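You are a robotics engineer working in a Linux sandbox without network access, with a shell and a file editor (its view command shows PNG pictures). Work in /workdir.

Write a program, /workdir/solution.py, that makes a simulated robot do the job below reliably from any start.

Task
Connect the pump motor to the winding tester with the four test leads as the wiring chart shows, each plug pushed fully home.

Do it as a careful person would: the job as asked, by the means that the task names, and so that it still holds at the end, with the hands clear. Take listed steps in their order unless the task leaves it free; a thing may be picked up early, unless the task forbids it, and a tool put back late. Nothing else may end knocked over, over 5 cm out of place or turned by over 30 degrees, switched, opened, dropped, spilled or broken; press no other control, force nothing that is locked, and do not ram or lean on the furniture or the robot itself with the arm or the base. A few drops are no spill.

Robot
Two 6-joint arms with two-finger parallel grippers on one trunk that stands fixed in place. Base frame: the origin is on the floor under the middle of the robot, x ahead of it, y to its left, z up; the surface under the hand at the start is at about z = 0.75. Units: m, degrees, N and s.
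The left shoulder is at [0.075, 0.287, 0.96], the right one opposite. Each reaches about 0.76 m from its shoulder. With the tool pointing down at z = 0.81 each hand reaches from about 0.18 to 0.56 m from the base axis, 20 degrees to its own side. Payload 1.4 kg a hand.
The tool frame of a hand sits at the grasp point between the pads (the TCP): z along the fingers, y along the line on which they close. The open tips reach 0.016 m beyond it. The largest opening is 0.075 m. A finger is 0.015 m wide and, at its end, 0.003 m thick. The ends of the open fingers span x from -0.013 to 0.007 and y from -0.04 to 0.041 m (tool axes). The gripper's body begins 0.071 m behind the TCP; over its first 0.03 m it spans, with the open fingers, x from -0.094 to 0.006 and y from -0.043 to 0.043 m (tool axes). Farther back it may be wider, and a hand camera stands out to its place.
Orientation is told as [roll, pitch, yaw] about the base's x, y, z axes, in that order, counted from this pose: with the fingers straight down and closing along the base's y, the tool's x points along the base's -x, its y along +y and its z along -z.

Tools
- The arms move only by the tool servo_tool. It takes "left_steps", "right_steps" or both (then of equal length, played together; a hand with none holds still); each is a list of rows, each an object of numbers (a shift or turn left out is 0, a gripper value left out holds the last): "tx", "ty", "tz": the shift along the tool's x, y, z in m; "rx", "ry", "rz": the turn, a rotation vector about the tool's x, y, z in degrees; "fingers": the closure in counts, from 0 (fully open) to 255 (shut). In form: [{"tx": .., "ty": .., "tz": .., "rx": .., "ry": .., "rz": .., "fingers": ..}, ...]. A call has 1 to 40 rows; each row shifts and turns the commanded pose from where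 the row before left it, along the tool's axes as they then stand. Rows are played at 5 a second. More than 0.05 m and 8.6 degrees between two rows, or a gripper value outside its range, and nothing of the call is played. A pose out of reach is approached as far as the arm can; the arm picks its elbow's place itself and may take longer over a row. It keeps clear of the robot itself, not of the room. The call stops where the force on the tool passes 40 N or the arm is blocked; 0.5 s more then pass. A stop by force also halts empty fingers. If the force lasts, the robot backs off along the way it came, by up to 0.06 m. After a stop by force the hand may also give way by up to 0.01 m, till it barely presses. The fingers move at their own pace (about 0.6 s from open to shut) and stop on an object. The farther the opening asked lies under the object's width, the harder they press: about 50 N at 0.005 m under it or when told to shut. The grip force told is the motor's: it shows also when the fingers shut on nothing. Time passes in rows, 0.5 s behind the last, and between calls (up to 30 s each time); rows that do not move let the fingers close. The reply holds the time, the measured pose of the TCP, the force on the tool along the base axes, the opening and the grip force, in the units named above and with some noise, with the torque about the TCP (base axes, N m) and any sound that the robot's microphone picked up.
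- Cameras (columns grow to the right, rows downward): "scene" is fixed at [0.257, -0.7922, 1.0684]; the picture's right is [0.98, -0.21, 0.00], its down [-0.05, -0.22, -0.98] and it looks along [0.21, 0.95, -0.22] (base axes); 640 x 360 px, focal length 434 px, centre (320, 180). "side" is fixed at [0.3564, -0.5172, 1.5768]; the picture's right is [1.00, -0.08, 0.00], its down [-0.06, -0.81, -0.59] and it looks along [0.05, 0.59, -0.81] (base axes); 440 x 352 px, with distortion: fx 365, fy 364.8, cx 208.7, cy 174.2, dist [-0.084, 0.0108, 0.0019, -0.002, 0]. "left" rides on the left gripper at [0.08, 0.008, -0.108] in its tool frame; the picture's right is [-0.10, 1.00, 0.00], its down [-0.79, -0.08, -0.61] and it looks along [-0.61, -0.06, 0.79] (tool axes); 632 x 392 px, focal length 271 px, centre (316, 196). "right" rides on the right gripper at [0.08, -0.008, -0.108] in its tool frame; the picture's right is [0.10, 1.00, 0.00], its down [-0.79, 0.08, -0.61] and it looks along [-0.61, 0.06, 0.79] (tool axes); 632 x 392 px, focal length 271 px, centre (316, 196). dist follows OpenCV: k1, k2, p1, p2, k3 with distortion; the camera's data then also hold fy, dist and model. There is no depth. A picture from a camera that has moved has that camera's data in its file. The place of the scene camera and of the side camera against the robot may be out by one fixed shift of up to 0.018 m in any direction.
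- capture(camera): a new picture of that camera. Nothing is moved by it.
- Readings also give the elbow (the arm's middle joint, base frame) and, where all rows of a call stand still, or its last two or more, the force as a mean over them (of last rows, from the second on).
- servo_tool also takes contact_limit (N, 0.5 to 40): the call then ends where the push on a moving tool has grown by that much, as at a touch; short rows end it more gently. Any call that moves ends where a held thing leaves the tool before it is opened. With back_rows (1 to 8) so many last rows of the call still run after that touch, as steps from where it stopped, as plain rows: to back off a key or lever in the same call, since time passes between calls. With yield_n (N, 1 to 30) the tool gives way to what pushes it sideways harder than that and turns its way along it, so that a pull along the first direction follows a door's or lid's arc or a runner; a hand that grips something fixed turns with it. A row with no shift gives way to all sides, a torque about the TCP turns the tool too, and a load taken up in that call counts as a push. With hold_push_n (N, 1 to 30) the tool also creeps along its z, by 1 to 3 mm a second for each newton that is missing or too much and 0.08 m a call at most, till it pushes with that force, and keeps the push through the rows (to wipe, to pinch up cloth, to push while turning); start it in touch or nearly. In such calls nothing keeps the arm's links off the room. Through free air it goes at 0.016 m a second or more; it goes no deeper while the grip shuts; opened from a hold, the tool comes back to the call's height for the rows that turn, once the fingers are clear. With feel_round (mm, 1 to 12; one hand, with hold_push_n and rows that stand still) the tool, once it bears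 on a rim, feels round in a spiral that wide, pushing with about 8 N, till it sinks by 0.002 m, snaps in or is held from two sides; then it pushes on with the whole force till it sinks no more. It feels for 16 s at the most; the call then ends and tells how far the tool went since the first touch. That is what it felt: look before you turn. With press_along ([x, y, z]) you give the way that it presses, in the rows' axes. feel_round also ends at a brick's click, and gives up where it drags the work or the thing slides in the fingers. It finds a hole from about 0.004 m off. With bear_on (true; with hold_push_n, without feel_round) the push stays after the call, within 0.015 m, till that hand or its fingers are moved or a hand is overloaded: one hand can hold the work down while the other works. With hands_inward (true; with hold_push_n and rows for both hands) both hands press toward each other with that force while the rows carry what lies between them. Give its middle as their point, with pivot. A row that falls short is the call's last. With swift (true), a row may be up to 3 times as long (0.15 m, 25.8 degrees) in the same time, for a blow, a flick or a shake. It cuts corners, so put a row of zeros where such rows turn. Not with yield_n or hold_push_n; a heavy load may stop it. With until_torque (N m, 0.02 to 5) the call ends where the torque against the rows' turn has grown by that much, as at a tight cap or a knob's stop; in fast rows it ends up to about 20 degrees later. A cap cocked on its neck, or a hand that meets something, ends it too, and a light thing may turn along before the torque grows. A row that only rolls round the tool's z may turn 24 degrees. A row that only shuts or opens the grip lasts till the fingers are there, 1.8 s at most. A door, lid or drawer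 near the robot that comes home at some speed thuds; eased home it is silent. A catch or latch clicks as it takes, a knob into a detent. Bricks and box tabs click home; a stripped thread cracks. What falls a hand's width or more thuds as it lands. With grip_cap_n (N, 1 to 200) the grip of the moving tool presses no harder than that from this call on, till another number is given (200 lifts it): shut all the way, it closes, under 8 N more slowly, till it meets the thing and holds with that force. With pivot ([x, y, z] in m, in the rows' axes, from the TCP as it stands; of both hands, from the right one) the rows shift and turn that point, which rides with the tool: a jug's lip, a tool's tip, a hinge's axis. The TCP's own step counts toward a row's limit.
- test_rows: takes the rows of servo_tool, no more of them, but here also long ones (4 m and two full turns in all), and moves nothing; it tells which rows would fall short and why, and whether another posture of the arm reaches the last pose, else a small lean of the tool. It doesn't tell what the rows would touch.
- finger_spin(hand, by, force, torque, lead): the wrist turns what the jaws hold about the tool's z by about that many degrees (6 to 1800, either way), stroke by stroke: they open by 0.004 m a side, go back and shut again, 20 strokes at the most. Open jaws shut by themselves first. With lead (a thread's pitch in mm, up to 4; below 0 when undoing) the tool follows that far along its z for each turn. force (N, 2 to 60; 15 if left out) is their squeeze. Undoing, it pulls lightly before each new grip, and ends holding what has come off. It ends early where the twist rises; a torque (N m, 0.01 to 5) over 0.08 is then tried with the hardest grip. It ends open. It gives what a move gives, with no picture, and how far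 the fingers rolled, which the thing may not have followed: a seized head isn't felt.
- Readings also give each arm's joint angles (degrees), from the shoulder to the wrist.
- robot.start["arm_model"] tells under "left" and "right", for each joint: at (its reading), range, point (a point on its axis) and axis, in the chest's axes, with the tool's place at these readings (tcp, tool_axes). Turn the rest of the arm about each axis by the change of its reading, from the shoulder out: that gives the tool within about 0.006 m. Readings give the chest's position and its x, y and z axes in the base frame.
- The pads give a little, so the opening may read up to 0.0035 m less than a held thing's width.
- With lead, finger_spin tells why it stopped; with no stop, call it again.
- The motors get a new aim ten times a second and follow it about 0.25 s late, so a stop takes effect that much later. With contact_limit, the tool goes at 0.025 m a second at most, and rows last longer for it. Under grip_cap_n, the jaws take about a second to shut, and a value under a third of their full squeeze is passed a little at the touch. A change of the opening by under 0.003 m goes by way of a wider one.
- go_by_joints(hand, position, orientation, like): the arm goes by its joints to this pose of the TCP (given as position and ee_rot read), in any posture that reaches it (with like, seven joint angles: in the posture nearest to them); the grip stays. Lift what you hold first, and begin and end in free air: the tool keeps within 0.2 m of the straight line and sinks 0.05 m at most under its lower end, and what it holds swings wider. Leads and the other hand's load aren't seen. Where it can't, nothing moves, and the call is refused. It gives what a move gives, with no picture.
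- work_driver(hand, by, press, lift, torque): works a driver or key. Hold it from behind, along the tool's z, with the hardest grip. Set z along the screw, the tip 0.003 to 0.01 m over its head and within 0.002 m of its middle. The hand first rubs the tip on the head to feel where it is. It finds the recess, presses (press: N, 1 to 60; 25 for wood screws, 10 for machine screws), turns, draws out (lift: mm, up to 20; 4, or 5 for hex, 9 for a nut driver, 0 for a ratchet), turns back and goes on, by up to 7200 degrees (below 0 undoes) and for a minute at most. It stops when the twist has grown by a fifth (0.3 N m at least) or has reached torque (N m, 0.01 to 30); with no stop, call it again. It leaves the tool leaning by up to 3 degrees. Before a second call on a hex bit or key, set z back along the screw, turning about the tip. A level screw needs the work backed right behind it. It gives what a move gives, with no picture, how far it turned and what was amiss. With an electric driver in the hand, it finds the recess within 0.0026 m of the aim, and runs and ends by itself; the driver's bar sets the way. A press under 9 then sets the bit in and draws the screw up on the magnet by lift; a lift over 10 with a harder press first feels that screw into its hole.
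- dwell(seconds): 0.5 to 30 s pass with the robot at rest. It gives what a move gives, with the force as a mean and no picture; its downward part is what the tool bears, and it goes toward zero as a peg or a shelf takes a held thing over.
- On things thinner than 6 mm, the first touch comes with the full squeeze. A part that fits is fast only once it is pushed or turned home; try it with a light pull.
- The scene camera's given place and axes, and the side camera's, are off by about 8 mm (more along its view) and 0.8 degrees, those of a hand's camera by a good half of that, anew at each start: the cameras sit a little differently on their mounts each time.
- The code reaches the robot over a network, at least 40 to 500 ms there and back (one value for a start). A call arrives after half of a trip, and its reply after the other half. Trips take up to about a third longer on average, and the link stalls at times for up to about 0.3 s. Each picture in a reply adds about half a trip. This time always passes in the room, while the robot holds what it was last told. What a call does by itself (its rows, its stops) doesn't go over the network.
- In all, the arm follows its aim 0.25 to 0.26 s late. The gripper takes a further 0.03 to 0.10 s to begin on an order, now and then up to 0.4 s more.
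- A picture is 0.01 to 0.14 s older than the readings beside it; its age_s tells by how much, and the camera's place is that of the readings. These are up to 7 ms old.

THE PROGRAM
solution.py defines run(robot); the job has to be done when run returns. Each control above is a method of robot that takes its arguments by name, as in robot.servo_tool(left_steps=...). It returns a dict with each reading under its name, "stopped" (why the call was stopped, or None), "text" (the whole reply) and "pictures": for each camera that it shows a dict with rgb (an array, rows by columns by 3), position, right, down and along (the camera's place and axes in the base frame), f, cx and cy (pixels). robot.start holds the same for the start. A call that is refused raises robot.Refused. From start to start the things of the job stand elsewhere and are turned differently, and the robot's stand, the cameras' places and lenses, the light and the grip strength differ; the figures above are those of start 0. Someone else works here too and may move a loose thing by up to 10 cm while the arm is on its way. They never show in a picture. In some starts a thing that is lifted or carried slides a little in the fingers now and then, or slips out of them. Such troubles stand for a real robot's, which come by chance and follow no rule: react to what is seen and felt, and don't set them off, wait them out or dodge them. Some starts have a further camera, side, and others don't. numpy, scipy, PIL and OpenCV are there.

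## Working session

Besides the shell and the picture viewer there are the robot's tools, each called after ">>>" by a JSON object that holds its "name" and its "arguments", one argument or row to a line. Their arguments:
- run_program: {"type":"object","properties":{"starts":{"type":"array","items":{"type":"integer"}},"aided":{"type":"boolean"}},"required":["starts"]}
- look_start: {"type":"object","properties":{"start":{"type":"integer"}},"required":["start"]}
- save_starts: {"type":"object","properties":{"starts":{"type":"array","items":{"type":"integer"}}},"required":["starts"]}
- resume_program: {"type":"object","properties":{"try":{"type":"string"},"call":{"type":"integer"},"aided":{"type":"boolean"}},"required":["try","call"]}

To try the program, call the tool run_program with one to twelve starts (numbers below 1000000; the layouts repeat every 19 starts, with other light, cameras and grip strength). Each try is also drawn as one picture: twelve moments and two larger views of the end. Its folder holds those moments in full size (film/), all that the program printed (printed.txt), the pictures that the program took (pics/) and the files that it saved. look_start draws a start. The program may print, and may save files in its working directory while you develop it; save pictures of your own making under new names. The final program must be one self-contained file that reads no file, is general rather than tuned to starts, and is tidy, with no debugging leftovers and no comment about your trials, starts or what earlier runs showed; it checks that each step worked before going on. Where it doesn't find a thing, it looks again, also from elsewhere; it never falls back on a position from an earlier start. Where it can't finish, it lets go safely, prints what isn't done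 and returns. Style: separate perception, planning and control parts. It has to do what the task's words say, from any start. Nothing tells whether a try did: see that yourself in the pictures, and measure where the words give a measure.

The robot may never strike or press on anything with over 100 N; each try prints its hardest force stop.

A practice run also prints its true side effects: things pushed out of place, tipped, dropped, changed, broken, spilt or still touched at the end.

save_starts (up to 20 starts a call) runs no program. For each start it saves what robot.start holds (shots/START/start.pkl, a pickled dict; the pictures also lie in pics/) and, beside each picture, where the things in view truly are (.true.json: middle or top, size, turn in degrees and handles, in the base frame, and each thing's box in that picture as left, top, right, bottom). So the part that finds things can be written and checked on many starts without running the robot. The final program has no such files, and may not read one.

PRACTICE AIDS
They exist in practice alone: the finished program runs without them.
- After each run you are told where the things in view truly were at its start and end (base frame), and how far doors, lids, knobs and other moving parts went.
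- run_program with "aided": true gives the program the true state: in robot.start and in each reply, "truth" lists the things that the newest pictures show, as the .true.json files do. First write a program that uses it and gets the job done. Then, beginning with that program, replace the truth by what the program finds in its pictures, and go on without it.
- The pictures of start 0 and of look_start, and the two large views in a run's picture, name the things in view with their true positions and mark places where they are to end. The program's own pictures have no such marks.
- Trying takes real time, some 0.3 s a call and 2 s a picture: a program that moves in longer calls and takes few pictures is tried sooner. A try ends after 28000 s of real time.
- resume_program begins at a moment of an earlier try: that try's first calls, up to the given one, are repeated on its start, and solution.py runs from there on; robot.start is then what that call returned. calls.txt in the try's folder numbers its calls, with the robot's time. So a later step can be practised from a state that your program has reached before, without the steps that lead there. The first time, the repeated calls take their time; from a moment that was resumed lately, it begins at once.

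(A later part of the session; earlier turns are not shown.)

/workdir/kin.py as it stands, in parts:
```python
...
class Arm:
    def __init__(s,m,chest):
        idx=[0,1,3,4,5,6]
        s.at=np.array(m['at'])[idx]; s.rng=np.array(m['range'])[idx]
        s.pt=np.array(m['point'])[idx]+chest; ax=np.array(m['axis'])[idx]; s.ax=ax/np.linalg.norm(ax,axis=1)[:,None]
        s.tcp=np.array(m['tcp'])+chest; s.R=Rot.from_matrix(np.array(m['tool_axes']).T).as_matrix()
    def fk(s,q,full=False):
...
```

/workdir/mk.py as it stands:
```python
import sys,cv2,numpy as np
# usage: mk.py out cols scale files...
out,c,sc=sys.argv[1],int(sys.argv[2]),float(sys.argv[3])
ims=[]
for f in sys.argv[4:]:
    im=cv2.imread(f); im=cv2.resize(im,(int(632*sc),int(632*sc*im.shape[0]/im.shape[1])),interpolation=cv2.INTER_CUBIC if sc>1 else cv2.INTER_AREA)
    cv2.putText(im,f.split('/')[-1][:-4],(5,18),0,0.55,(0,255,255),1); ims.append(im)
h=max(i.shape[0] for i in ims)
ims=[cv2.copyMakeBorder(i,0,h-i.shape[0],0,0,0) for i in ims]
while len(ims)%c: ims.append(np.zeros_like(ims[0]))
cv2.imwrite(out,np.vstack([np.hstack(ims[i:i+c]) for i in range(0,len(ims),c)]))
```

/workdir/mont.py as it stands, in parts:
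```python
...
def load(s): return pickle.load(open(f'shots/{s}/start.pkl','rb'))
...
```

View /workdir/viz/a.png

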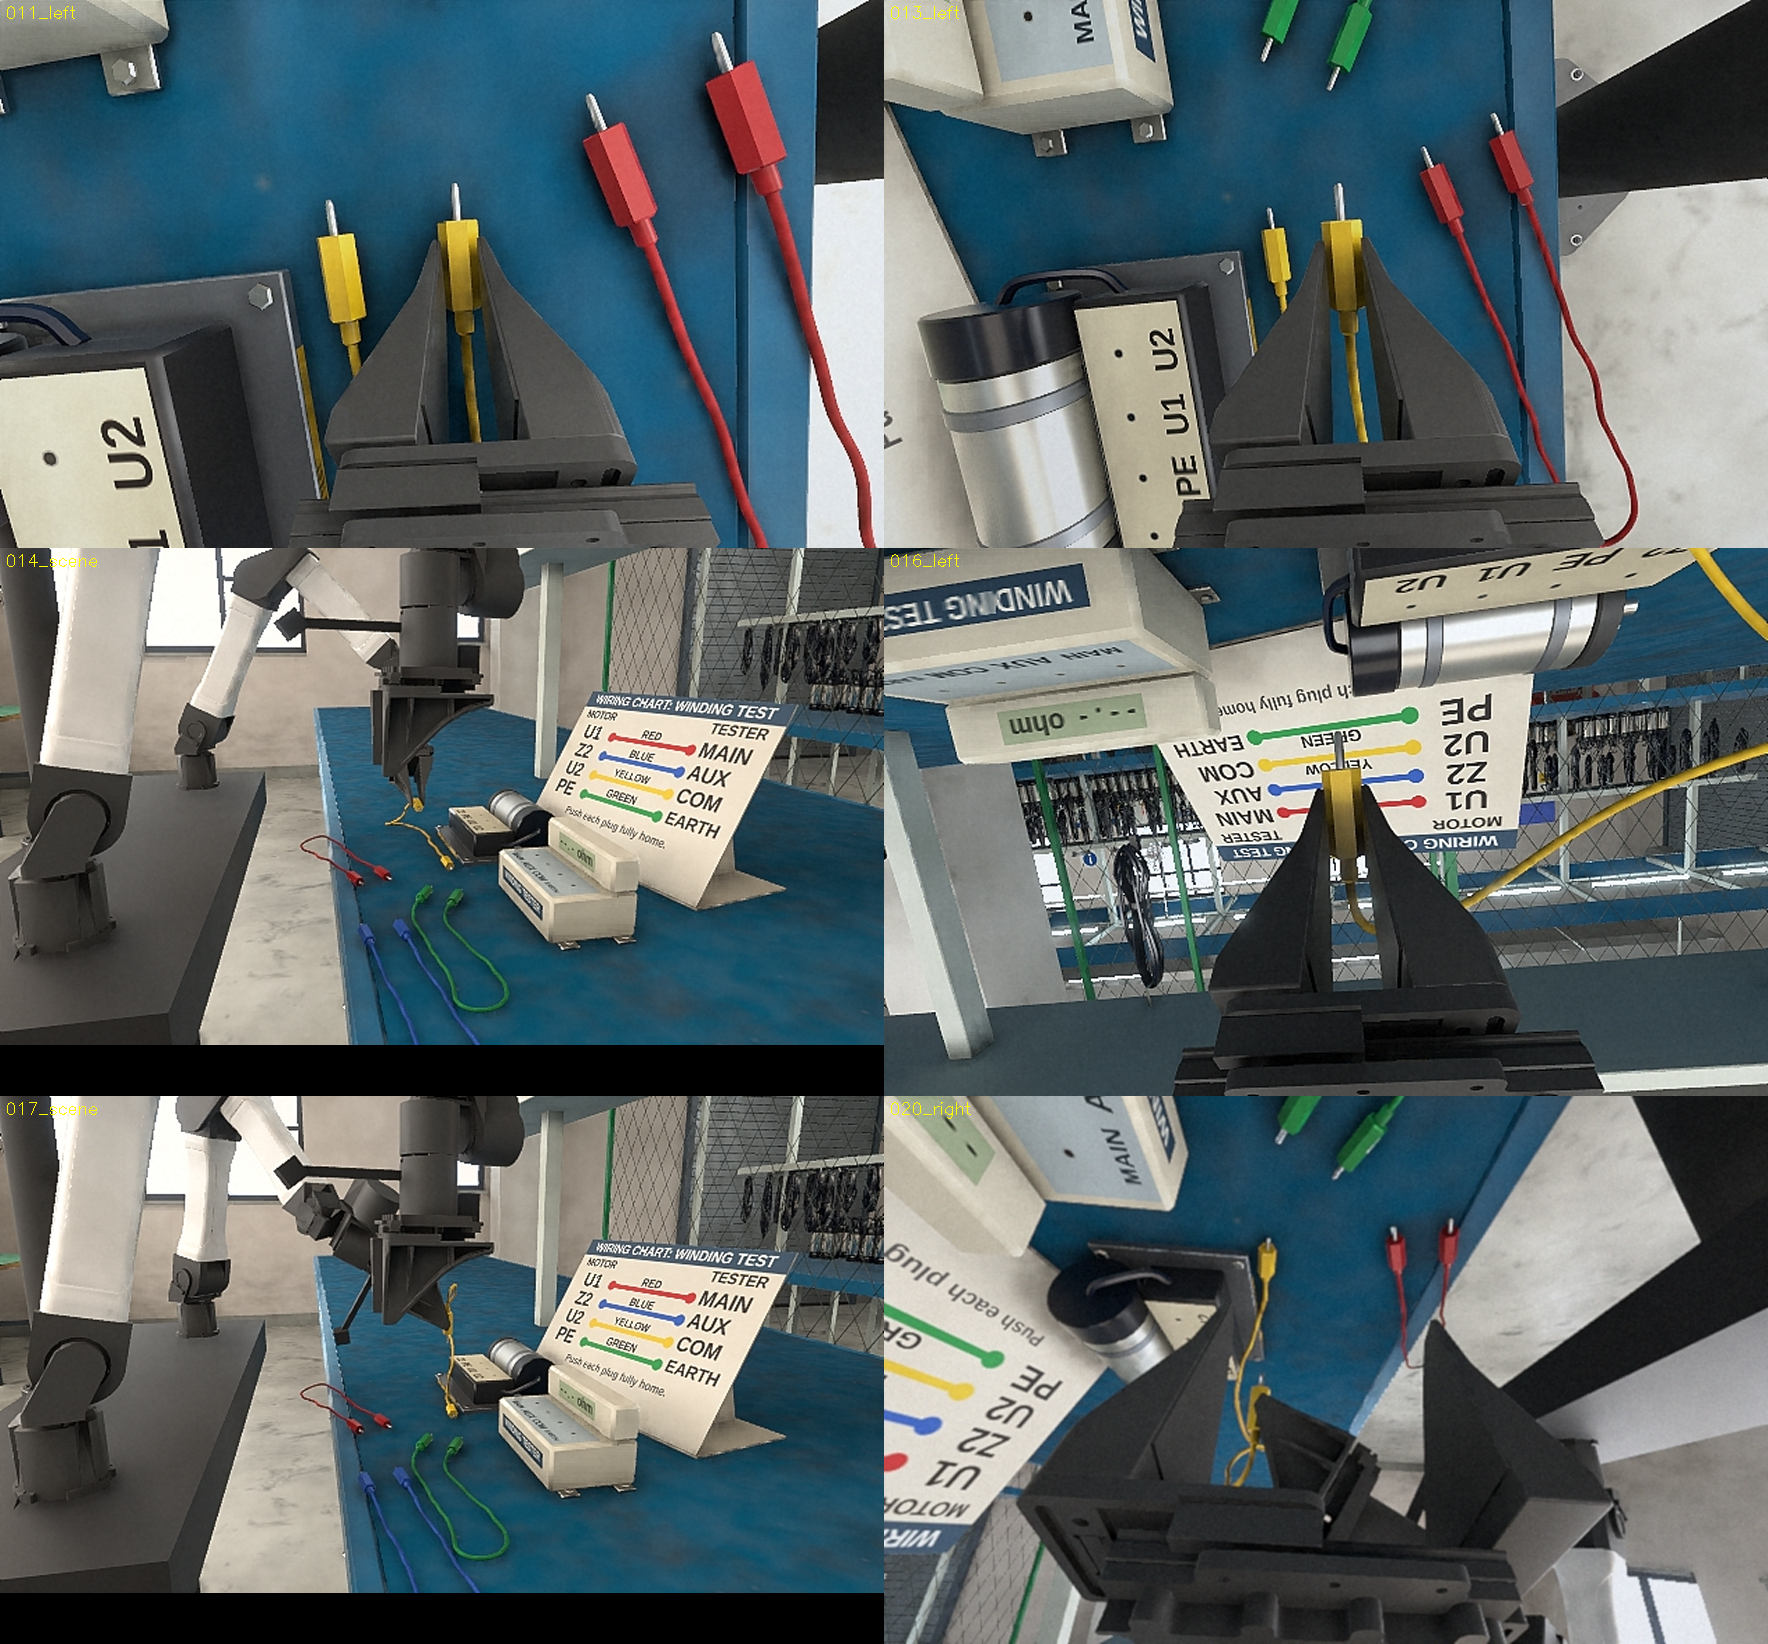

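```bash
cd /workdir; mkdir -p parts; cat > parts/geo.py <<'E'
import base64
import itertools
import zlib

import cv2
import numpy as np
from scipy import ndimage
from scipy.optimize import least_squares
from scipy.spatial.transform import Rotation

# ======================================================================================
# Geometry
# ======================================================================================

X, Y, Z = np.eye(3)
HANDS = ("left", "right")
SIDE = {"left": 1, "right": -1}
OTHER = {"left": "right", "right": "left"}


def unit(v):
    v = np.asarray(v, float)
    return v / np.linalg.norm(v, axis=-1, keepdims=True)


def turn(axis, degrees):
    """Rotation matrices about an axis; both arguments broadcast."""
    vec = np.asarray(axis, float) * np.radians(np.asarray(degrees, float))[..., None]
    return Rotation.from_rotvec(vec.reshape(-1, 3)).as_matrix().reshape(vec.shape + (3,))


def frame(rot, pos):
    """Homogeneous transforms from rotations and positions; both broadcast."""
    rot, pos = np.asarray(rot, float), np.asarray(pos, float)
    out = np.zeros(np.broadcast_shapes(rot.shape[:-2], pos.shape[:-1]) + (4, 4))
    out[..., :3, :3], out[..., :3, 3], out[..., 3, 3] = rot, pos, 1.0
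    return out


def twist(v):
    """The transform of a shift (m) and a rotation vector (rad), six numbers in all."""
    return frame(Rotation.from_rotvec(v[3:]).as_matrix(), v[:3])


def untwist(pose):
    return np.r_[pose[:3, 3], Rotation.from_matrix(pose[:3, :3]).as_rotvec()]


def inverse(pose):
    rot = np.swapaxes(pose[..., :3, :3], -1, -2)
    return frame(rot, -np.einsum("...ij,...j->...i", rot, pose[..., :3, 3]))


def apply(pose, points):
    return np.asarray(points, float) @ np.swapaxes(pose[..., :3, :3], -1, -2) + (
        pose[:3, 3] if pose.ndim == 2 else pose[..., None, :3, 3])


def shifted(pose, shift):
    return frame(pose[..., :3, :3], pose[..., :3, 3] + shift)


def heading(degrees):
    a = np.radians(degrees)
    return np.stack([np.cos(a), np.sin(a), np.zeros_like(a)], -1)


def azimuth(v):
    return np.degrees(np.arctan2(v[..., 1], v[..., 0]))


def wrap(degrees):
    return (degrees + 180.0) % 360.0 - 180.0


def angle_between(a, b):
    return np.degrees(np.arccos(np.clip(np.sum(unit(a) * unit(b), -1), -1, 1)))


def hand_rotation(toward, tilt, lean=0.0):
    """Fingers down with the camera on the side `toward` (an azimuth), then the fingers
    tilted that way by `tilt` and leant sideways about that direction by `lean`."""
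    return turn(Z, toward) @ turn(X, lean) @ turn(Y, -np.asarray(tilt, float)) @ np.diag([1.0, -1, -1])


def straight_line(start, goal, step, max_turn=8.0):
    """Evenly spaced poses after `start` up to `goal`."""
    spin = Rotation.from_matrix(start[:3, :3].T @ goal[:3, :3]).as_rotvec()
    shift = goal[:3, 3] - start[:3, 3]
    count = int(np.ceil(max(np.linalg.norm(shift) / step, np.degrees(np.linalg.norm(spin)) / max_turn, 1)))
    share = np.arange(1, count + 1)[:, None] / count
    return frame(start[:3, :3] @ Rotation.from_rotvec(share * spin).as_matrix(), start[:3, 3] + share * shift)


class Kinematics:
    """Forward and closed-form inverse kinematics of one arm; joint angles in degrees."""

    JOINTS = [0, 1, 3, 4, 5, 6]
    STRAIGHT_UP = np.array([0.0, 0, 0, 0, 90, 0])

    def __init__(self, model, chest, side):
        self.side = side
        self.at = np.array(model["at"])[self.JOINTS]
        self.low, self.high = np.array(model["range"])[self.JOINTS].T
        self.points = np.array(model["point"])[self.JOINTS] + chest
        self.axes = unit(np.array(model["axis"])[self.JOINTS])
        self.tool = frame(Rotation.from_matrix(np.array(model["tool_axes"]).T).as_matrix(),
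                          np.array(model["tcp"]) + chest)
        tool, p = self.forward(self.STRAIGHT_UP)
        self.shoulder = np.array([p[0, 0], p[0, 1], p[1, 2]])
        self.shoulder_offset = p[1, 0] - p[0, 0]
        self.upper = p[2, 2] - p[1, 2]
        self.fore = np.linalg.norm(p[3] - p[2])
        self.fore_angle = np.arctan2(p[2, 0] - p[3, 0], p[3, 2] - p[2, 2])
        self.wrist = p[4, 2] - p[3, 2]
        self.wrist_in_tool = np.array([p[5, 0] - tool[0, 3], 0.0, p[4, 2] - tool[2, 3]])

    def forward(self, q):
        """The tool's pose and a point on each joint's axis."""
        q = np.asarray(q, float)
        pose, points = np.eye(4), []
        for i, (point, axis) in enumerate(zip(self.points, self.axes)):
            rot = turn(axis, q[..., i] - self.at[i])
            pose = pose @ frame(rot, point - rot @ point)
            points.append(pose[..., :3, :3] @ point + pose[..., :3, 3])
        return pose @ self.tool, np.stack(points, -2)

    def solve(self, pose):
        """Joint angles for tool poses and their least distance from a limit (negative: out of reach)."""
        d = pose[..., :3, :3] @ self.wrist_in_tool + pose[..., :3, 3] - self.shoulder
        yaw = azimuth(d)
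        rot = turn(Z, -yaw) @ pose[..., :3, :3]
        sideways = np.degrees(np.arcsin(np.clip(rot[..., 1, 2], -1, 1)))
        pitch = np.arctan2(rot[..., 0, 2], rot[..., 2, 2])
        rest = turn(X, sideways) @ turn(Y, -np.degrees(pitch)) @ rot
        roll = np.degrees(np.arctan2(rest[..., 1, 0], rest[..., 0, 0]))
        out = np.hypot(d[..., 0], d[..., 1]) - self.shoulder_offset - self.wrist * np.sin(pitch)
        up = d[..., 2] - self.wrist * np.cos(pitch)
        cosine = (out ** 2 + up ** 2 - self.upper ** 2 - self.fore ** 2) / (2 * self.upper * self.fore)
        bend = np.arccos(np.clip(cosine, -1, 1))
        lift = np.arctan2(out, up) - np.arctan2(self.fore * np.sin(bend), self.upper + self.fore * np.cos(bend))
        elbow = bend + self.fore_angle
        q = np.stack([-self.side * yaw, np.degrees(lift), np.degrees(elbow), wrap(np.degrees(pitch - lift - elbow)),
                      90.0 + self.side * sideways, -self.side * roll], -1)
        margin = np.minimum(q - self.low, self.high - q).min(-1)
        margin = np.minimum(margin, np.degrees(bend) - 15.0)
        return q, np.where(np.abs(cosine) <= 1, margin, -90.0)
E
cat > exp_base.py <<'E'

import time, pickle
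np.set_printoptions(precision=4,suppress=True,linewidth=200)
def read_pose(r,h):
    return frame(Rotation.from_euler('xyz',r[h+'_ee_rot'],degrees=True).as_matrix()@np.diag([-1.,1,-1]),r[h+'_position'])
def cam_pose(p):
    return frame(Rotation.from_matrix(np.array([p['right'],p['down'],p['along']]).T).as_matrix(),p['position'])
class Rob:
    def __init__(s,robot):
        s.r=robot;s.last=robot.start;s.cmd={h:read_pose(s.last,h) for h in HANDS};s.log=[]
        am=robot.start.get('arm_model') or pickle.load(open('/workdir/shots/0/start.pkl','rb'))['arm_model']
        s.kin={h:Kinematics(am[h],np.array(robot.start['chest position']),SIDE[h]) for h in HANDS}
        s.mount={h:inverse(s.cmd[h])@cam_pose(robot.start['pictures'][h]) for h in HANDS if h in robot.start['pictures']}
        s.log.append(('start',None,robot.start,None))
    def path(s,h,T):
        k=s.kin[h]; q0,_=k.solve(s.cmd[h]); q1,m=k.solve(T)
        assert m>0,('unreachable',h,q1)
        n=1
        while True:
            P=k.forward(q0+(q1-q0)*np.linspace(0,1,n+1)[:,None])[0]; P[0]=s.cmd[h]; P[-1]=T
            D=np.array([untwist(inverse(a)@b) for a,b in zip(P,P[1:])])
            if np.linalg.norm(D[:,:3],axis=1).max()<0.04 and np.degrees(np.linalg.norm(D[:,3:],axis=1).max())<8.4: return P[1:]
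            n+=1
    def rows(s,h,P,fingers=None):
        out=[];a=s.cmd[h]
        for b in P:
            d=untwist(inverse(a)@b); d[3:]=np.degrees(d[3:]); a=b
            row=dict(zip(('tx','ty','tz','rx','ry','rz'),map(float,d)))
            if fingers is not None: row['fingers']=fingers
            out.append(row)
        return out
    def go(s,goals,step=None,fingers=None,tag='',**kw):
        st={}
        for h,T in goals.items():
            st[h+'_steps']=s.rows(h,s.path(h,T) if step is None else straight_line(s.cmd[h],T,step),fingers)
        n=max(map(len,st.values()))
        for v in st.values(): v+=[{'tx':0.0}]*(n-len(v))
        t=time.time(); r=s.r.servo_tool(**st,**kw); s.last=r
        for h,T in goals.items():
            M=read_pose(r,h); s.cmd[h]=M if r['stopped'] else T
            print(tag,h,'at',M[:3,3],'err',((M-T)[:3,3]*1000).round(1),'rot',np.degrees(Rotation.from_matrix(M[:3,:3]@T[:3,:3].T).as_rotvec()).round(1),'F',r[h+'_wrist_force'],'gap',r[h+'_finger_gap'],r[h+'_finger_force'],r['stopped'],'clk',r['clock'],'dt',round(time.time()-t,1))
        return r
    def cap(s,c,tag=''):
        r=s.r.capture(camera=c); s.log.append((tag,c,s.last,r)); return r
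    def view(s,h,target,dist,az,el,roll=0,above=18):
        """camera at (dist, az, el) from target; target `above` degrees over the picture's centre"""
        d=heading(az)*np.cos(np.radians(el))+Z*np.sin(np.radians(el))
        al=-d; rt=unit(np.cross(Z,al)); dn=np.cross(al,rt)
        C=np.array([rt,dn,al]).T@turn(Z,roll)@turn(X,-above)
        return frame(C,np.array(target)+dist*d)@inverse(s.mount[h])
    def save(s):
        pickle.dump(s.log,open('log.pkl','wb'))
def plugs(r,col):
    return [(t['centre'],t['yaw'],t['tilt']) for t in r.get('truth',[]) if t['name']==col+' test plug']
E
cat > e2.py <<'E'
def run(robot):
    b=Rob(robot)
    rng=np.random.default_rng(1)
    park={h:frame(hand_rotation(180,-10),[0.30,0.33*SIDE[h],1.0]) for h in HANDS}
    b.go({h:frame(hand_rotation(180,-8),[0.42,0.14*SIDE[h],1.0]) for h in HANDS},fingers=0)
    for h in HANDS: b.cap(h,'survey')
    for h in HANDS:
        b.go({OTHER[h]:park[OTHER[h]]})
        V=[]
        while len(V)<N_VIEWS:
            tgt=[0.53,rng.choice([0.14,-0.12]),0.80]
            T=b.view(h,tgt,rng.uniform(0.15,0.32),rng.uniform(70,290),rng.uniform(35,88),rng.uniform(-90,90),rng.uniform(15,22))
            if b.kin[h].solve(T)[1]<5: continue
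            pts=apply(T,[[0,0.05,0.016],[0,-0.05,0.016],[-0.094,0.06,-0.07],[-0.094,-0.06,-0.07],[0.09,0,-0.108],[-0.044,0,-0.17]])
            if pts[:,2].min()<0.885 or pts[:,0].max()>0.60 or (pts[:,1]*SIDE[h]).min()<-0.15: continue
            V.append(T)
        while V:
            q0=b.kin[h].solve(b.cmd[h])[0]
            i=np.argmin([np.abs(b.kin[h].solve(T)[0]-q0).max() for T in V]); T=V.pop(i)
            b.go({h:T}); b.go({h:T}); b.cap(h,'view')
        b.go({h:park[h]})
    b.save()
N_VIEWS=14
E
cat parts/geo.py exp_base.py e2.py > solution.py
cat > fake.py <<'E'
import pickle,sys,numpy as np
import solution as S
class Fake:
    def __init__(s):
        s.start=pickle.load(open('shots/0/start.pkl','rb')); s.p={h:S.read_pose(s.start,h) for h in S.HANDS}
    def servo_tool(s,**k):
        r=dict(s.start)
        for h in S.HANDS:
            for row in k.get(h+'_steps',[]):
                v=np.array([row.get(a,0) for a in ('tx','ty','tz','rx','ry','rz')],float); v[3:]=np.radians(v[3:]); s.p[h]=s.p[h]@S.twist(v)
            assert len(k.get(h+'_steps',[]))<=40
            r[h+'_position']=s.p[h][:3,3]; r[h+'_ee_rot']=S.Rotation.from_matrix(s.p[h][:3,:3]@np.diag([-1.,1,-1])).as_euler('xyz',degrees=True)
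        return r
    def capture(s,camera): return {'pictures':{camera:s.start['pictures'][camera]}}
S.run(Fake())
E
python3 fake.py | cut -c1-120 | awk 'NR%2==0' | head -40; rm -f log.pkl
```

```text
 right at [ 0.42 -0.14  1.  ] err [-0.  0.  0.] rot [0. 0. 0.] F [1.5, 0.0, 0.3] gap 0.0749 0.0 None clk 0.0 dt 0.0
 left at [0.4959 0.177  0.9389] err [ 0.  0. -0.] rot [-0. -0.  0.] F [-0.1, -1.1, -0.7] gap 0.0749 0.1 None clk 0.0 dt 
 left at [ 0.4595 -0.0586  0.9207] err [ 0. -0. -0.] rot [-0.  0. -0.] F [-0.1, -1.1, -0.7] gap 0.0749 0.1 None clk 0.0 
 left at [0.4819 0.1515 0.9148] err [ 0. -0.  0.] rot [-0. -0.  0.] F [-0.1, -1.1, -0.7] gap 0.0749 0.1 None clk 0.0 dt 
 left at [0.477  0.2016 0.9608] err [ 0. -0.  0.] rot [-0.  0.  0.] F [-0.1, -1.1, -0.7] gap 0.0749 0.1 None clk 0.0 dt 
 left at [0.5181 0.181  0.9114] err [ 0. -0.  0.] rot [-0.  0.  0.] F [-0.1, -1.1, -0.7] gap 0.0749 0.1 None clk 0.0 dt 
 left at [ 0.4801 -0.0544  0.9485] err [ 0. -0. -0.] rot [ 0. -0. -0.] F [-0.1, -1.1, -0.7] gap 0.0749 0.1 None clk 0.0 
 left at [0.4855 0.1311 0.9697] err [ 0. -0. -0.] rot [-0.  0.  0.] F [-0.1, -1.1, -0.7] gap 0.0749 0.1 None clk 0.0 dt 
 left at [0.5079 0.159  0.9465] err [ 0. -0.  0.] rot [-0.  0.  0.] F [-0.1, -1.1, -0.7] gap 0.0749 0.1 None clk 0.0 dt 
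 left at [0.4419 0.0863 0.9512] err [ 0. -0. -0.] rot [-0.  0.  0.] F [-0.1, -1.1, -0.7] gap 0.0749 0.1 None clk 0.0 dt 
 left at [ 0.4472 -0.0307  0.9484] err [ 0. -0. -0.] rot [-0. -0.  0.] F [-0.1, -1.1, -0.7] gap 0.0749 0.1 None clk 0.0 
 left at [0.4745 0.1675 0.9144] err [ 0. -0. -0.] rot [-0. -0.  0.] F [-0.1, -1.1, -0.7] gap 0.0749 0.1 None clk 0.0 dt 
 left at [0.4944 0.1398 0.9368] err [ 0. -0. -0.] rot [-0.  0. -0.] F [-0.1, -1.1, -0.7] gap 0.0749 0.1 None clk 0.0 dt 
 left at [0.4475 0.182  0.9373] err [ 0. -0. -0.] rot [-0.  0.  0.] F [-0.1, -1.1, -0.7] gap 0.0749 0.1 None clk 0.0 dt 
 left at [0.4986 0.1482 0.9479] err [ 0. -0. -0.] rot [ 0.  0. -0.] F [-0.1, -1.1, -0.7] gap 0.0749 0.1 None clk 0.0 dt 
 left at [0.3  0.33 1.  ] err [ 0. -0. -0.] rot [-0.  0.  0.] F [-0.1, -1.1, -0.7] gap 0.0749 0.1 None clk 0.0 dt 0.0
 right at [0.479  0.0703 0.9157] err [ 0. -0. -0.] rot [ 0.  0. -0.] F [1.5, 0.0, 0.3] gap 0.0749 0.0 None clk 0.0 dt 0.
 right at [0.4472 0.05   0.9362] err [ 0. -0. -0.] rot [-0. -0.  0.] F [1.5, 0.0, 0.3] gap 0.0749 0.0 None clk 0.0 dt 0.
 right at [ 0.4913 -0.243   0.9435] err [ 0. -0. -0.] rot [-0.  0.  0.] F [1.5, 0.0, 0.3] gap 0.0749 0.0 None clk 0.0 dt
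 right at [ 0.4851 -0.1209  0.955 ] err [ 0.  0. -0.] rot [ 0.  0. -0.] F [1.5, 0.0, 0.3] gap 0.0749 0.0 None clk 0.0 dt
 right at [0.4584 0.0901 0.916 ] err [ 0. -0. -0.] rot [0. 0. 0.] F [1.5, 0.0, 0.3] gap 0.0749 0.0 None clk 0.0 dt 0.0
 right at [0.4616 0.0524 0.9401] err [ 0. -0. -0.] rot [-0.  0.  0.] F [1.5, 0.0, 0.3] gap 0.0749 0.0 None clk 0.0 dt 0.
 right at [0.459  0.0752 0.9299] err [ 0.  0. -0.] rot [0. 0. 0.] F [1.5, 0.0, 0.3] gap 0.0749 0.0 None clk 0.0 dt 0.0
 right at [0.4514 0.074  0.9637] err [ 0.  0. -0.] rot [0. 0. 0.] F [1.5, 0.0, 0.3] gap 0.0749 0.0 None clk 0.0 dt 0.0
 right at [ 0.4813 -0.1314  0.9341] err [ 0.  0. -0.] rot [-0. -0.  0.] F [1.5, 0.0, 0.3] gap 0.0749 0.0 None clk 0.0 dt
 right at [ 0.4607 -0.0721  0.9461] err [-0.  0. -0.] rot [-0. -0.  0.] F [1.5, 0.0, 0.3] gap 0.0749 0.0 None clk 0.0 dt
 right at [ 0.4942 -0.0893  0.906 ] err [-0.  0. -0.] rot [-0. -0.  0.] F [1.5, 0.0, 0.3] gap 0.0749 0.0 None clk 0.0 dt
 right at [ 0.5008 -0.1618  0.9546] err [-0.  0. -0.] rot [-0.  0.  0.] F [1.5, 0.0, 0.3] gap 0.0749 0.0 None clk 0.0 dt
 right at [ 0.5105 -0.1619  0.9278] err [-0.  0. -0.] rot [-0.  0.  0.] F [1.5, 0.0, 0.3] gap 0.0749 0.0 None clk 0.0 dt
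 right at [ 0.4881 -0.1499  0.9742] err [-0.  0. -0.] rot [-0. -0.  0.] F [1.5, 0.0, 0.3] gap 0.0749 0.0 None clk 0.0 dt
 right at [ 0.3  -0.33  1.  ] err [-0.  0. -0.] rot [-0.  0. -0.] F [1.5, 0.0, 0.3] gap 0.0749 0.0 None clk 0.0 dt 0.0
```

>>> {"name": "run_program", "arguments": {
  "starts": [0,22,26,33],
  "aided": true
}}

```text
start 0: the program ran to its end; ended at 108 s after 91 calls; force stops 0; side effects: none; picture: runs/006_start0/film.png
truly, at the start (base frame, m): red test lead middle [0.283, 0.211, 0.749]; red test plug middle [0.314, 0.049, 0.757], turned -162.0 degrees; red test plug middle [0.355, 0.062, 0.756], turned -162.0 degrees; blue test lead middle [0.351, -0.291, 0.753]; blue test plug middle [0.309, -0.131, 0.756], turned 7.0 degrees; blue test plug middle [0.353, -0.126, 0.756], turned 7.0 degrees; yellow test lead middle [0.437, 0.253, 0.753]; yellow test plug middle [0.417, 0.088, 0.756], turned -179.0 degrees; yellow test plug middle [0.461, 0.089, 0.756], turned -179.0 degrees; green test lead middle [0.402, -0.188, 0.753]; green test plug middle [0.404, -0.021, 0.756], turned -30.0 degrees; green test plug middle [0.442, -0.043, 0.756], turned -30.0 degrees
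truly, at the end (base frame, m): red test lead middle [0.283, 0.211, 0.749]; red test plug middle [0.314, 0.049, 0.757], turned -162.0 degrees; red test plug middle [0.355, 0.062, 0.756], turned -162.0 degrees; blue test lead middle [0.351, -0.291, 0.753]; blue test plug middle [0.309, -0.131, 0.756], turned 7.0 degrees; blue test plug middle [0.353, -0.126, 0.756], turned 7.0 degrees; yellow test lead middle [0.437, 0.253, 0.753]; yellow test plug middle [0.417, 0.088, 0.756], turned -179.0 degrees; yellow test plug middle [0.461, 0.089, 0.756], turned -179.0 degrees; green test lead middle [0.402, -0.188, 0.753]; green test plug middle [0.404, -0.021, 0.756], turned -30.0 degrees; green test plug middle [0.442, -0.043, 0.756], turned -30.0 degrees
29 0.052  0.9381] err [ 1.3 -0.4 -2. ] rot [-0.2 -0.3  0.2] F [-2.0, -1.1, -1.5] gap 0.0749 0.0 None clk 79.5 dt 1.8
 right at [0.4626 0.0522 0.9386] err [ 1.  -0.2 -1.5] rot [-0.2 -0.3  0.3] F [0.0, 0.4, 0.0] gap 0.0749 0.1 None clk 80.5 dt 0.8
 right at [0.4584 0.0748 0.9283] err [-0.6 -0.4 -1.6] rot [-0.2  0.2  0.2] F [-3.4, -1.9, -0.7] gap 0.0749 0.0 None clk 82.3 dt 0.9
 right at [0.4583 0.075  0.9286] err [-0.7 -0.2 -1.3] rot [-0.2  0.2  0.2] F [-0.3, 0.0, -1.1] gap 0.0749 0.1 None clk 83.4 dt 1.4
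 right at [0.4505 0.0747 0.9606] err [-0.9  0.7 -3.1] rot [-0.1  0.1 -0.1] F [-0.5, 0.3, -0.9] gap 0.0749 0.0 None clk 85.2 dt 1.0
 right at [0.4506 0.0747 0.9607] err [-0.8  0.7 -3. ] rot [-0.1  0.1 -0.1] F [-0.4, 0.4, -0.4] gap 0.0749 0.1 None clk 86.2 dt 0.8
 right at [ 0.4823 -0.1311  0.9328] err [ 1.   0.3 -1.3] rot [ 0.  -0.2  0.4] F [2.4, 1.4, 0.8] gap 0.0749 0.0 None clk 88.6 dt 1.2
 right at [ 0.4822 -0.131   0.9326] err [ 0.9  0.4 -1.5] rot [-0.1 -0.1  0.3] F [1.4, 0.4, 0.9] gap 0.0749 0.0 None clk 89.6 dt 1.3
 right at [ 0.4588 -0.0721  0.9465] err [-1.9  0.   0.4] rot [ 0.1 -0.2  0.3] F [-1.6, -2.3, -0.5] gap 0.0749 0.0 None clk 91.5 dt 1.0
 right at [ 0.4586 -0.0717  0.946 ] err [-2.1  0.4 -0.1] rot [ 0.1 -0.2  0.3] F [-1.5, -0.8, -0.6] gap 0.0749 0.0 None clk 92.5 dt 0.6
 right at [ 0.4942 -0.0889  0.9074] err [-0.   0.4  1.4] rot [ 0.2 -0.1 -0.1] F [-3.4, -1.1, -0.9] gap 0.0749 0.0 None clk 94.5 dt 1.3
 right at [ 0.4943 -0.089   0.9073] err [0.1 0.3 1.3] rot [ 0.2 -0.1 -0.2] F [-1.9, -1.4, 0.1] gap 0.0749 0.0 None clk 95.6 dt 1.3
 right at [ 0.5011 -0.1636  0.9555] err [ 0.3 -1.8  0.9] rot [-0.3 -0.1 -0.1] F [-4.7, 1.2, -1.2] gap 0.0749 0.0 None clk 97.9 dt 1.1
 right at [ 0.5011 -0.1632  0.9558] err [ 0.3 -1.4  1.2] rot [-0.2 -0.1 -0.1] F [-2.5, 0.3, -1.1] gap 0.0749 0.0 None clk 98.9 dt 0.8
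 right at [ 0.5098 -0.1632  0.9293] err [-0.7 -1.3  1.5] rot [-0.2 -0.2  0.2] F [0.2, 1.3, 0.5] gap 0.0749 0.1 None clk 100.8 dt 1.0
 right at [ 0.5097 -0.1633  0.9292] err [-0.8 -1.4  1.4] rot [-0.2 -0.1  0.2] F [-0.1, -0.3, 1.3] gap 0.0749 0.0 None clk 101.8 dt 1.4
 right at [ 0.4876 -0.1498  0.9741] err [-0.5  0.1 -0.1] rot [0.2 0.1 0.2] F [2.6, 0.2, 0.0] gap 0.0749 0.0 None clk 103.5 dt 0.9
 right at [ 0.4876 -0.1498  0.9739] err [-0.5  0.1 -0.3] rot [0.3 0.1 0.2] F [1.3, 0.6, 0.6] gap 0.0749 0.0 None clk 104.5 dt 0.6
 right at [ 0.3026 -0.3279  0.9994] err [ 2.6  2.1 -0.6] rot [ 0.1 -0.  -0.1] F [2.1, 0.9, 0.7] gap 0.0749 0.0 None clk 107.7 dt 2.5

start 22: the program ran to its end; ended at 126 s after 91 calls; force stops 0; side effects: none; picture: runs/006_start22/film.png
truly, at the start (base frame, m): red test lead middle [0.438, 0.112, 0.753]; red test plug middle [0.461, -0.006, 0.756], turned 147.0 degrees; red test plug middle [0.498, -0.03, 0.756], turned 147.0 degrees; blue test lead middle [0.39, -0.252, 0.753]; blue test plug middle [0.323, -0.101, 0.756], turned 16.0 degrees; blue test plug middle [0.365, -0.089, 0.756], turned 16.0 degrees; yellow test lead middle [0.274, 0.139, 0.733]; yellow test plug middle [0.311, -0.02, 0.756], turned -156.0 degrees; yellow test plug middle [0.351, -0.001, 0.756], turned -155.0 degrees; green test lead middle [0.476, -0.359, 0.753]; green test plug middle [0.422, -0.203, 0.756], turned 11.0 degrees; green test plug middle [0.466, -0.194, 0.756], turned 11.0 degrees
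truly, at the end (base frame, m): red test lead middle [0.438, 0.112, 0.753]; red test plug middle [0.461, -0.006, 0.756], turned 147.0 degrees; red test plug middle [0.498, -0.03, 0.756], turned 147.0 degrees; blue test lead middle [0.39, -0.252, 0.753]; blue test plug middle [0.323, -0.101, 0.756], turned 16.0 degrees; blue test plug middle [0.365, -0.089, 0.756], turned 16.0 degrees; yellow test lead middle [0.274, 0.139, 0.733]; yellow test plug middle [0.311, -0.02, 0.756], turned -156.0 degrees; yellow test plug middle [0.351, -0.001, 0.756], turned -155.0 degrees; green test lead middle [0.476, -0.359, 0.753]; green test plug middle [0.422, -0.203, 0.756], turned 11.0 degrees; green test plug middle [0.466, -0.194, 0.756], turned 11.0 degrees
e clk 89.4 dt 0.8
 right at [0.462  0.052  0.9388] err [ 0.4  0.1 -0.6] rot [-0.3 -0.2 -0.1] F [1.6, 0.2, -0.7] gap 0.075 0.0 None clk 92.2 dt 1.5
 right at [0.4623 0.0517 0.9383] err [ 0.7 -0.2 -1.1] rot [-0.4 -0.2 -0.1] F [0.8, 1.0, 0.6] gap 0.075 0.1 None clk 93.4 dt 0.7
 right at [0.4585 0.0738 0.9284] err [-0.3 -1.  -0.9] rot [0.  0.5 0.2] F [1.4, 0.5, 1.2] gap 0.075 0.0 None clk 95.6 dt 1.1
 right at [0.4586 0.0739 0.9285] err [-0.2 -0.9 -0.8] rot [0.1 0.4 0.2] F [1.3, 0.2, 0.5] gap 0.075 0.0 None clk 96.7 dt 1.3
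 right at [0.4506 0.0732 0.9608] err [-0.4 -0.6 -2.3] rot [-0.3  0.1  0.3] F [-0.4, 0.2, -0.5] gap 0.075 0.1 None clk 99.0 dt 1.0
 right at [0.4507 0.0732 0.961 ] err [-0.3 -0.6 -2.1] rot [-0.3  0.1  0.3] F [0.2, -0.1, 0.0] gap 0.075 0.0 None clk 100.2 dt 0.8
 right at [ 0.4808 -0.1303  0.9325] err [ 0.1  1.2 -1.1] rot [ 0.2 -0.   0.2] F [3.3, 1.4, 0.9] gap 0.075 0.1 None clk 103.1 dt 1.7
 right at [ 0.4807 -0.1303  0.9322] err [-0.   1.2 -1.4] rot [ 0.2 -0.   0.2] F [1.8, 0.9, 0.5] gap 0.075 0.1 None clk 104.2 dt 0.7
 right at [ 0.4596 -0.0716  0.9464] err [-0.6  0.8  0.8] rot [ 0.4 -0.3  0. ] F [-3.3, -2.5, -1.5] gap 0.075 0.0 None clk 106.5 dt 1.7
 right at [ 0.4596 -0.0715  0.9462] err [-0.6  0.9  0.6] rot [ 0.3 -0.2  0.1] F [-1.2, -1.5, -0.6] gap 0.075 0.1 None clk 107.8 dt 1.3
 right at [ 0.4939 -0.0896  0.9053] err [ 0.1  0.3 -0.3] rot [ 0.2  0.2 -0. ] F [3.8, 2.5, 0.2] gap 0.075 0.1 None clk 110.3 dt 1.2
 right at [ 0.4941 -0.0895  0.9048] err [ 0.3  0.4 -0.8] rot [0.2 0.2 0. ] F [1.5, 1.5, 0.4] gap 0.075 0.1 None clk 111.4 dt 0.9
 right at [ 0.5004 -0.162   0.9515] err [ 0.1  0.1 -2.6] rot [-0.1  0.3 -0.2] F [1.2, 0.0, -1.4] gap 0.075 0.1 None clk 114.2 dt 1.3
 right at [ 0.5005 -0.1623  0.9515] err [ 0.2 -0.2 -2.6] rot [-0.   0.2 -0.4] F [1.2, -0.3, 0.9] gap 0.075 0.0 None clk 115.3 dt 1.5
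 right at [ 0.5098 -0.1621  0.9278] err [-0.1 -0.1  0.5] rot [-0.3  0.   0.2] F [1.2, -0.4, 0.9] gap 0.075 0.0 None clk 117.6 dt 1.0
 right at [ 0.5097 -0.1622  0.9278] err [-0.2 -0.2  0.5] rot [-0.3  0.   0.2] F [0.3, 0.1, 0.9] gap 0.075 0.2 None clk 118.8 dt 0.7
 right at [ 0.4882 -0.1505  0.9728] err [ 0.8 -0.6 -0.9] rot [0.3 0.  0.3] F [4.0, 1.2, -0.2] gap 0.075 0.0 None clk 120.9 dt 1.1
 right at [ 0.4879 -0.1502  0.9726] err [ 0.5 -0.3 -1.1] rot [0.3 0.  0.3] F [1.9, -0.3, 0.8] gap 0.075 0.1 None clk 122.1 dt 1.2
 right at [ 0.3018 -0.3297  0.9989] err [ 1.8  0.3 -1.1] rot [0.1 0.1 0. ] F [0.5, 0.9, 0.0] gap 0.075 0.0 None clk 125.7 dt 2.5

start 26: the program ran to its end; ended at 90 s after 91 calls; force stops 0; side effects: none; picture: runs/006_start26/film.png
truly, at the start (base frame, m): red test lead middle [0.329, 0.217, 0.752]; red test plug middle [0.315, 0.053, 0.756], turned -177.0 degrees; red test plug middle [0.359, 0.055, 0.756], turned -177.0 degrees; blue test lead middle [0.376, -0.286, 0.753]; blue test plug middle [0.323, -0.13, 0.756], turned 11.0 degrees; blue test plug middle [0.366, -0.121, 0.756], turned 11.0 degrees; yellow test lead middle [0.425, 0.322, 0.753]; yellow test plug middle [0.39, 0.16, 0.756], turned 175.0 degrees; yellow test plug middle [0.433, 0.156, 0.756], turned 175.0 degrees; green test lead middle [0.466, -0.114, 0.753]; green test plug middle [0.44, 0.034, 0.756], turned 25.0 degrees; green test plug middle [0.48, 0.052, 0.756], turned 25.0 degrees
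truly, at the end (base frame, m): red test lead middle [0.329, 0.217, 0.752]; red test plug middle [0.315, 0.053, 0.756], turned -177.0 degrees; red test plug middle [0.359, 0.055, 0.756], turned -177.0 degrees; blue test lead middle [0.376, -0.286, 0.753]; blue test plug middle [0.323, -0.13, 0.756], turned 11.0 degrees; blue test plug middle [0.366, -0.121, 0.756], turned 11.0 degrees; yellow test lead middle [0.425, 0.322, 0.753]; yellow test plug middle [0.39, 0.16, 0.756], turned 175.0 degrees; yellow test plug middle [0.433, 0.156, 0.756], turned 175.0 degrees; green test lead middle [0.466, -0.114, 0.753]; green test plug middle [0.44, 0.034, 0.756], turned 25.0 degrees; green test plug middle [0.48, 0.052, 0.756], turned 25.0 degrees
 dt 1.3
 right at [0.4623 0.0508 0.938 ] err [ 1.3 -1.5 -1.4] rot [-0.2 -0.1 -0.2] F [-3.2, -1.0, -1.1] gap 0.075 0.0 None clk 66.6 dt 1.2
 right at [0.4622 0.0512 0.9388] err [ 1.2 -1.1 -0.6] rot [-0.1 -0.1 -0.2] F [-1.6, -1.2, -0.3] gap 0.075 0.1 None clk 67.4 dt 0.5
 right at [0.459  0.0741 0.9302] err [ 0.6 -1.2  0.8] rot [-0.2 -0.  -0. ] F [3.6, 2.0, 0.7] gap 0.075 0.1 None clk 69.0 dt 0.9
 right at [0.4588 0.0739 0.9297] err [ 0.4 -1.4  0.3] rot [-0.2  0.1 -0. ] F [1.5, 1.1, -0.4] gap 0.075 0.1 None clk 69.9 dt 1.2
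 right at [0.4523 0.0726 0.9638] err [ 1.6 -1.7  0.4] rot [-0.2  0.   0. ] F [-3.1, -1.8, -0.1] gap 0.075 0.1 None clk 71.5 dt 1.1
 right at [0.4524 0.0727 0.9642] err [ 1.7 -1.6  0.8] rot [-0.2 -0.1  0. ] F [-2.1, -0.8, -0.8] gap 0.075 0.1 None clk 72.3 dt 0.7
 right at [ 0.4795 -0.1288  0.9328] err [-1.4  2.  -0.9] rot [0.1 0.2 0.1] F [2.5, 0.4, 0.8] gap 0.075 0.1 None clk 74.4 dt 1.5
 right at [ 0.4794 -0.1288  0.9326] err [-1.5  2.  -1.1] rot [0.1 0.3 0.1] F [0.9, -0.5, 0.6] gap 0.075 0.2 None clk 75.2 dt 1.3
 right at [ 0.4586 -0.0703  0.9482] err [-1.7  1.4  2.7] rot [ 0.2  0.  -0. ] F [-2.8, -2.7, -1.4] gap 0.075 0.1 None clk 76.6 dt 1.0
 right at [ 0.4585 -0.0699  0.9485] err [-1.8  1.8  3. ] rot [ 0.2  0.  -0. ] F [-1.6, -1.6, -0.6] gap 0.075 0.1 None clk 77.4 dt 0.6
 right at [ 0.4931 -0.0888  0.9058] err [-0.4  0.5  0.4] rot [ 0.2 -0.2 -0.1] F [-3.5, -2.5, -1.1] gap 0.075 0.1 None clk 79.1 dt 1.2
 right at [ 0.4934 -0.0888  0.9063] err [-0.1  0.5  0.9] rot [ 0.2 -0.2  0. ] F [-1.9, -0.6, -1.0] gap 0.075 0.0 None clk 80.0 dt 0.5
 right at [ 0.4987 -0.1612  0.9526] err [-1.4  0.3 -1.7] rot [-0.  -0.2 -0.2] F [-2.7, 0.1, -1.3] gap 0.075 0.1 None clk 81.8 dt 1.1
 right at [ 0.4988 -0.1615  0.9528] err [-1.3 -0.  -1.5] rot [-0.  -0.2 -0.3] F [-0.9, -0.1, -1.0] gap 0.075 0.1 None clk 82.6 dt 0.6
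 right at [ 0.509  -0.1623  0.9288] err [-0.8 -0.9  1.2] rot [-0.4 -0.   0.3] F [0.8, 0.8, 1.5] gap 0.075 0.0 None clk 84.1 dt 1.2
 right at [ 0.509  -0.1623  0.9287] err [-0.8 -0.9  1.1] rot [-0.5  0.   0.4] F [0.4, -0.3, 0.7] gap 0.075 0.0 None clk 84.9 dt 0.7
 right at [ 0.4873 -0.1499  0.9746] err [-0.1 -0.6  0.6] rot [0.1 0.1 0.1] F [3.6, -0.5, 0.7] gap 0.075 0.0 None clk 86.1 dt 0.9
 right at [ 0.4869 -0.1501  0.9744] err [-0.5 -0.8  0.4] rot [0.2 0.2 0.1] F [1.8, 0.7, 0.5] gap 0.075 0.1 None clk 87.0 dt 0.5
 right at [ 0.2991 -0.3309  0.9994] err [-0.9 -0.9 -0.6] rot [ 0.3 -0.  -0. ] F [1.2, 0.1, 1.6] gap 0.075 0.1 None clk 89.8 dt 2.1

start 33: the program ran to its end; ended at 89 s after 91 calls; force stops 0; side effects: none; picture: runs/006_start33/film.png
truly, at the start (base frame, m): red test lead middle [0.361, 0.249, 0.753]; red test plug middle [0.375, 0.104, 0.756], turned 171.0 degrees; red test plug middle [0.418, 0.097, 0.756], turned 171.0 degrees; blue test lead middle [0.348, -0.139, 0.753]; blue test plug middle [0.319, 0.027, 0.756], turned 3.0 degrees; blue test plug middle [0.364, 0.023, 0.756], turned -4.0 degrees; yellow test lead middle [0.452, 0.332, 0.753]; yellow test plug middle [0.393, 0.177, 0.756], turned 167.0 degrees; yellow test plug middle [0.436, 0.166, 0.756], turned 167.0 degrees; green test lead middle [0.41, -0.188, 0.753]; green test plug middle [0.431, -0.026, 0.756], turned -12.0 degrees; green test plug middle [0.475, -0.034, 0.756], turned -20.0 degrees
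truly, at the end (base frame, m): red test lead middle [0.361, 0.249, 0.753]; red test plug middle [0.375, 0.104, 0.756], turned 171.0 degrees; red test plug middle [0.418, 0.097, 0.756], turned 171.0 degrees; blue test lead middle [0.348, -0.139, 0.753]; blue test plug middle [0.319, 0.027, 0.756], turned 3.0 degrees; blue test plug middle [0.364, 0.023, 0.756], turned -4.0 degrees; yellow test lead middle [0.452, 0.332, 0.753]; yellow test plug middle [0.393, 0.177, 0.756], turned 167.0 degrees; yellow test plug middle [0.436, 0.166, 0.756], turned 167.0 degrees; green test lead middle [0.41, -0.188, 0.753]; green test plug middle [0.431, -0.026, 0.756], turned -12.0 degrees; green test plug middle [0.475, -0.034, 0.756], turned -20.0 degrees
t [0.4631 0.0508 0.9394] err [ 1.2 -1.2 -0.5] rot [ 0.1 -0.2  0. ] F [3.4, 2.7, 0.1] gap 0.0751 0.1 None clk 66.6 dt 1.4
 right at [0.4631 0.0507 0.939 ] err [ 1.2 -1.3 -0.9] rot [-0.  -0.1  0. ] F [1.2, 0.6, 0.4] gap 0.0751 0.0 None clk 67.4 dt 0.6
 right at [0.4593 0.0735 0.9289] err [ 0.1 -1.2 -0.8] rot [-0.   0.1 -0. ] F [-0.9, -1.4, -0.3] gap 0.0751 0.1 None clk 68.8 dt 1.2
 right at [0.4592 0.0736 0.9291] err [ 0.  -1.1 -0.6] rot [-0.   0.1  0.1] F [0.3, 1.7, 0.4] gap 0.0751 0.1 None clk 69.6 dt 0.7
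 right at [0.4519 0.0734 0.9638] err [ 0.5 -0.1  0.4] rot [-0.2 -0.3 -0. ] F [3.5, 2.8, 1.0] gap 0.0751 0.1 None clk 71.0 dt 0.9
 right at [0.4524 0.073  0.9633] err [ 1.  -0.5 -0.1] rot [-0.2 -0.2 -0.1] F [-0.5, 0.5, -0.9] gap 0.0751 0.0 None clk 71.8 dt 0.5
 right at [ 0.48   -0.1318  0.9344] err [-1.   0.   0.5] rot [ 0.  -0.2  0.3] F [1.4, 1.7, -0.1] gap 0.0751 0.1 None clk 73.8 dt 1.3
 right at [ 0.4799 -0.1315  0.934 ] err [-1.1  0.3  0.1] rot [-0.  -0.1  0.3] F [0.2, 0.1, 0.2] gap 0.0751 0.1 None clk 74.6 dt 0.5
 right at [ 0.4592 -0.0723  0.9472] err [-1.3  0.3  1.2] rot [ 0.4 -0.   0.2] F [-1.8, -0.7, -0.7] gap 0.0751 0.1 None clk 76.1 dt 1.2
 right at [ 0.4595 -0.073   0.9472] err [-1.  -0.4  1.2] rot [ 0.2 -0.1  0.1] F [-1.2, -1.8, -0.2] gap 0.0751 0.1 None clk 76.9 dt 0.7
 right at [ 0.4943 -0.0894  0.9068] err [0.1 0.4 0.7] rot [ 0.3  0.  -0. ] F [-3.7, -2.0, -0.9] gap 0.0751 0.0 None clk 78.5 dt 1.3
 right at [ 0.4942 -0.0893  0.9068] err [0.  0.5 0.7] rot [ 0.3  0.  -0. ] F [-1.6, -0.9, 0.3] gap 0.0751 0.0 None clk 79.3 dt 0.7
 right at [ 0.501  -0.1635  0.954 ] err [ 0.3 -1.2 -0.4] rot [-0.2  0.1 -0. ] F [4.2, 0.3, 0.5] gap 0.0751 0.1 None clk 81.1 dt 1.3
 right at [ 0.5008 -0.1635  0.9538] err [ 0.1 -1.2 -0.6] rot [-0.1  0.1 -0.1] F [1.9, 0.3, -0.4] gap 0.0751 0.1 None clk 81.9 dt 1.1
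 right at [ 0.5099 -0.163   0.9279] err [-0.4 -0.6  0.4] rot [-0.4 -0.   0.3] F [-3.7, 0.4, -1.0] gap 0.0751 0.0 None clk 83.3 dt 0.8
 right at [ 0.51   -0.1632  0.928 ] err [-0.3 -0.8  0.5] rot [-0.3 -0.1  0.3] F [-2.7, -0.3, 0.0] gap 0.0751 0.1 None clk 84.1 dt 0.5
 right at [ 0.4884 -0.1501  0.9737] err [ 0.6  0.2 -0.2] rot [ 0.4 -0.2  0.2] F [2.3, -0.6, 0.0] gap 0.0751 0.0 None clk 85.3 dt 0.9
 right at [ 0.4884 -0.15    0.9737] err [ 0.6  0.3 -0.2] rot [ 0.4 -0.2  0.2] F [1.4, 0.3, -0.3] gap 0.0751 0.1 None clk 86.1 dt 0.5
 right at [ 0.2998 -0.3301  0.9995] err [-0.2 -0.1 -0.5] rot [ 0.1 -0.  -0.1] F [2.3, 0.1, 0.9] gap 0.0751 0.1 None clk 88.9 dt 1.6
```

```bash
ls /workdir/runs
```

```text
002_start0
003_start0
004_start0
005_start0
006_start0
006_start22
006_start26
006_start33
```

```bash
cd /workdir; python3 mk.py viz/a.png 5 0.6 $(ls runs/006_start0/pics/*.png | grep -v 000_ )
```

```text
(no output)
```

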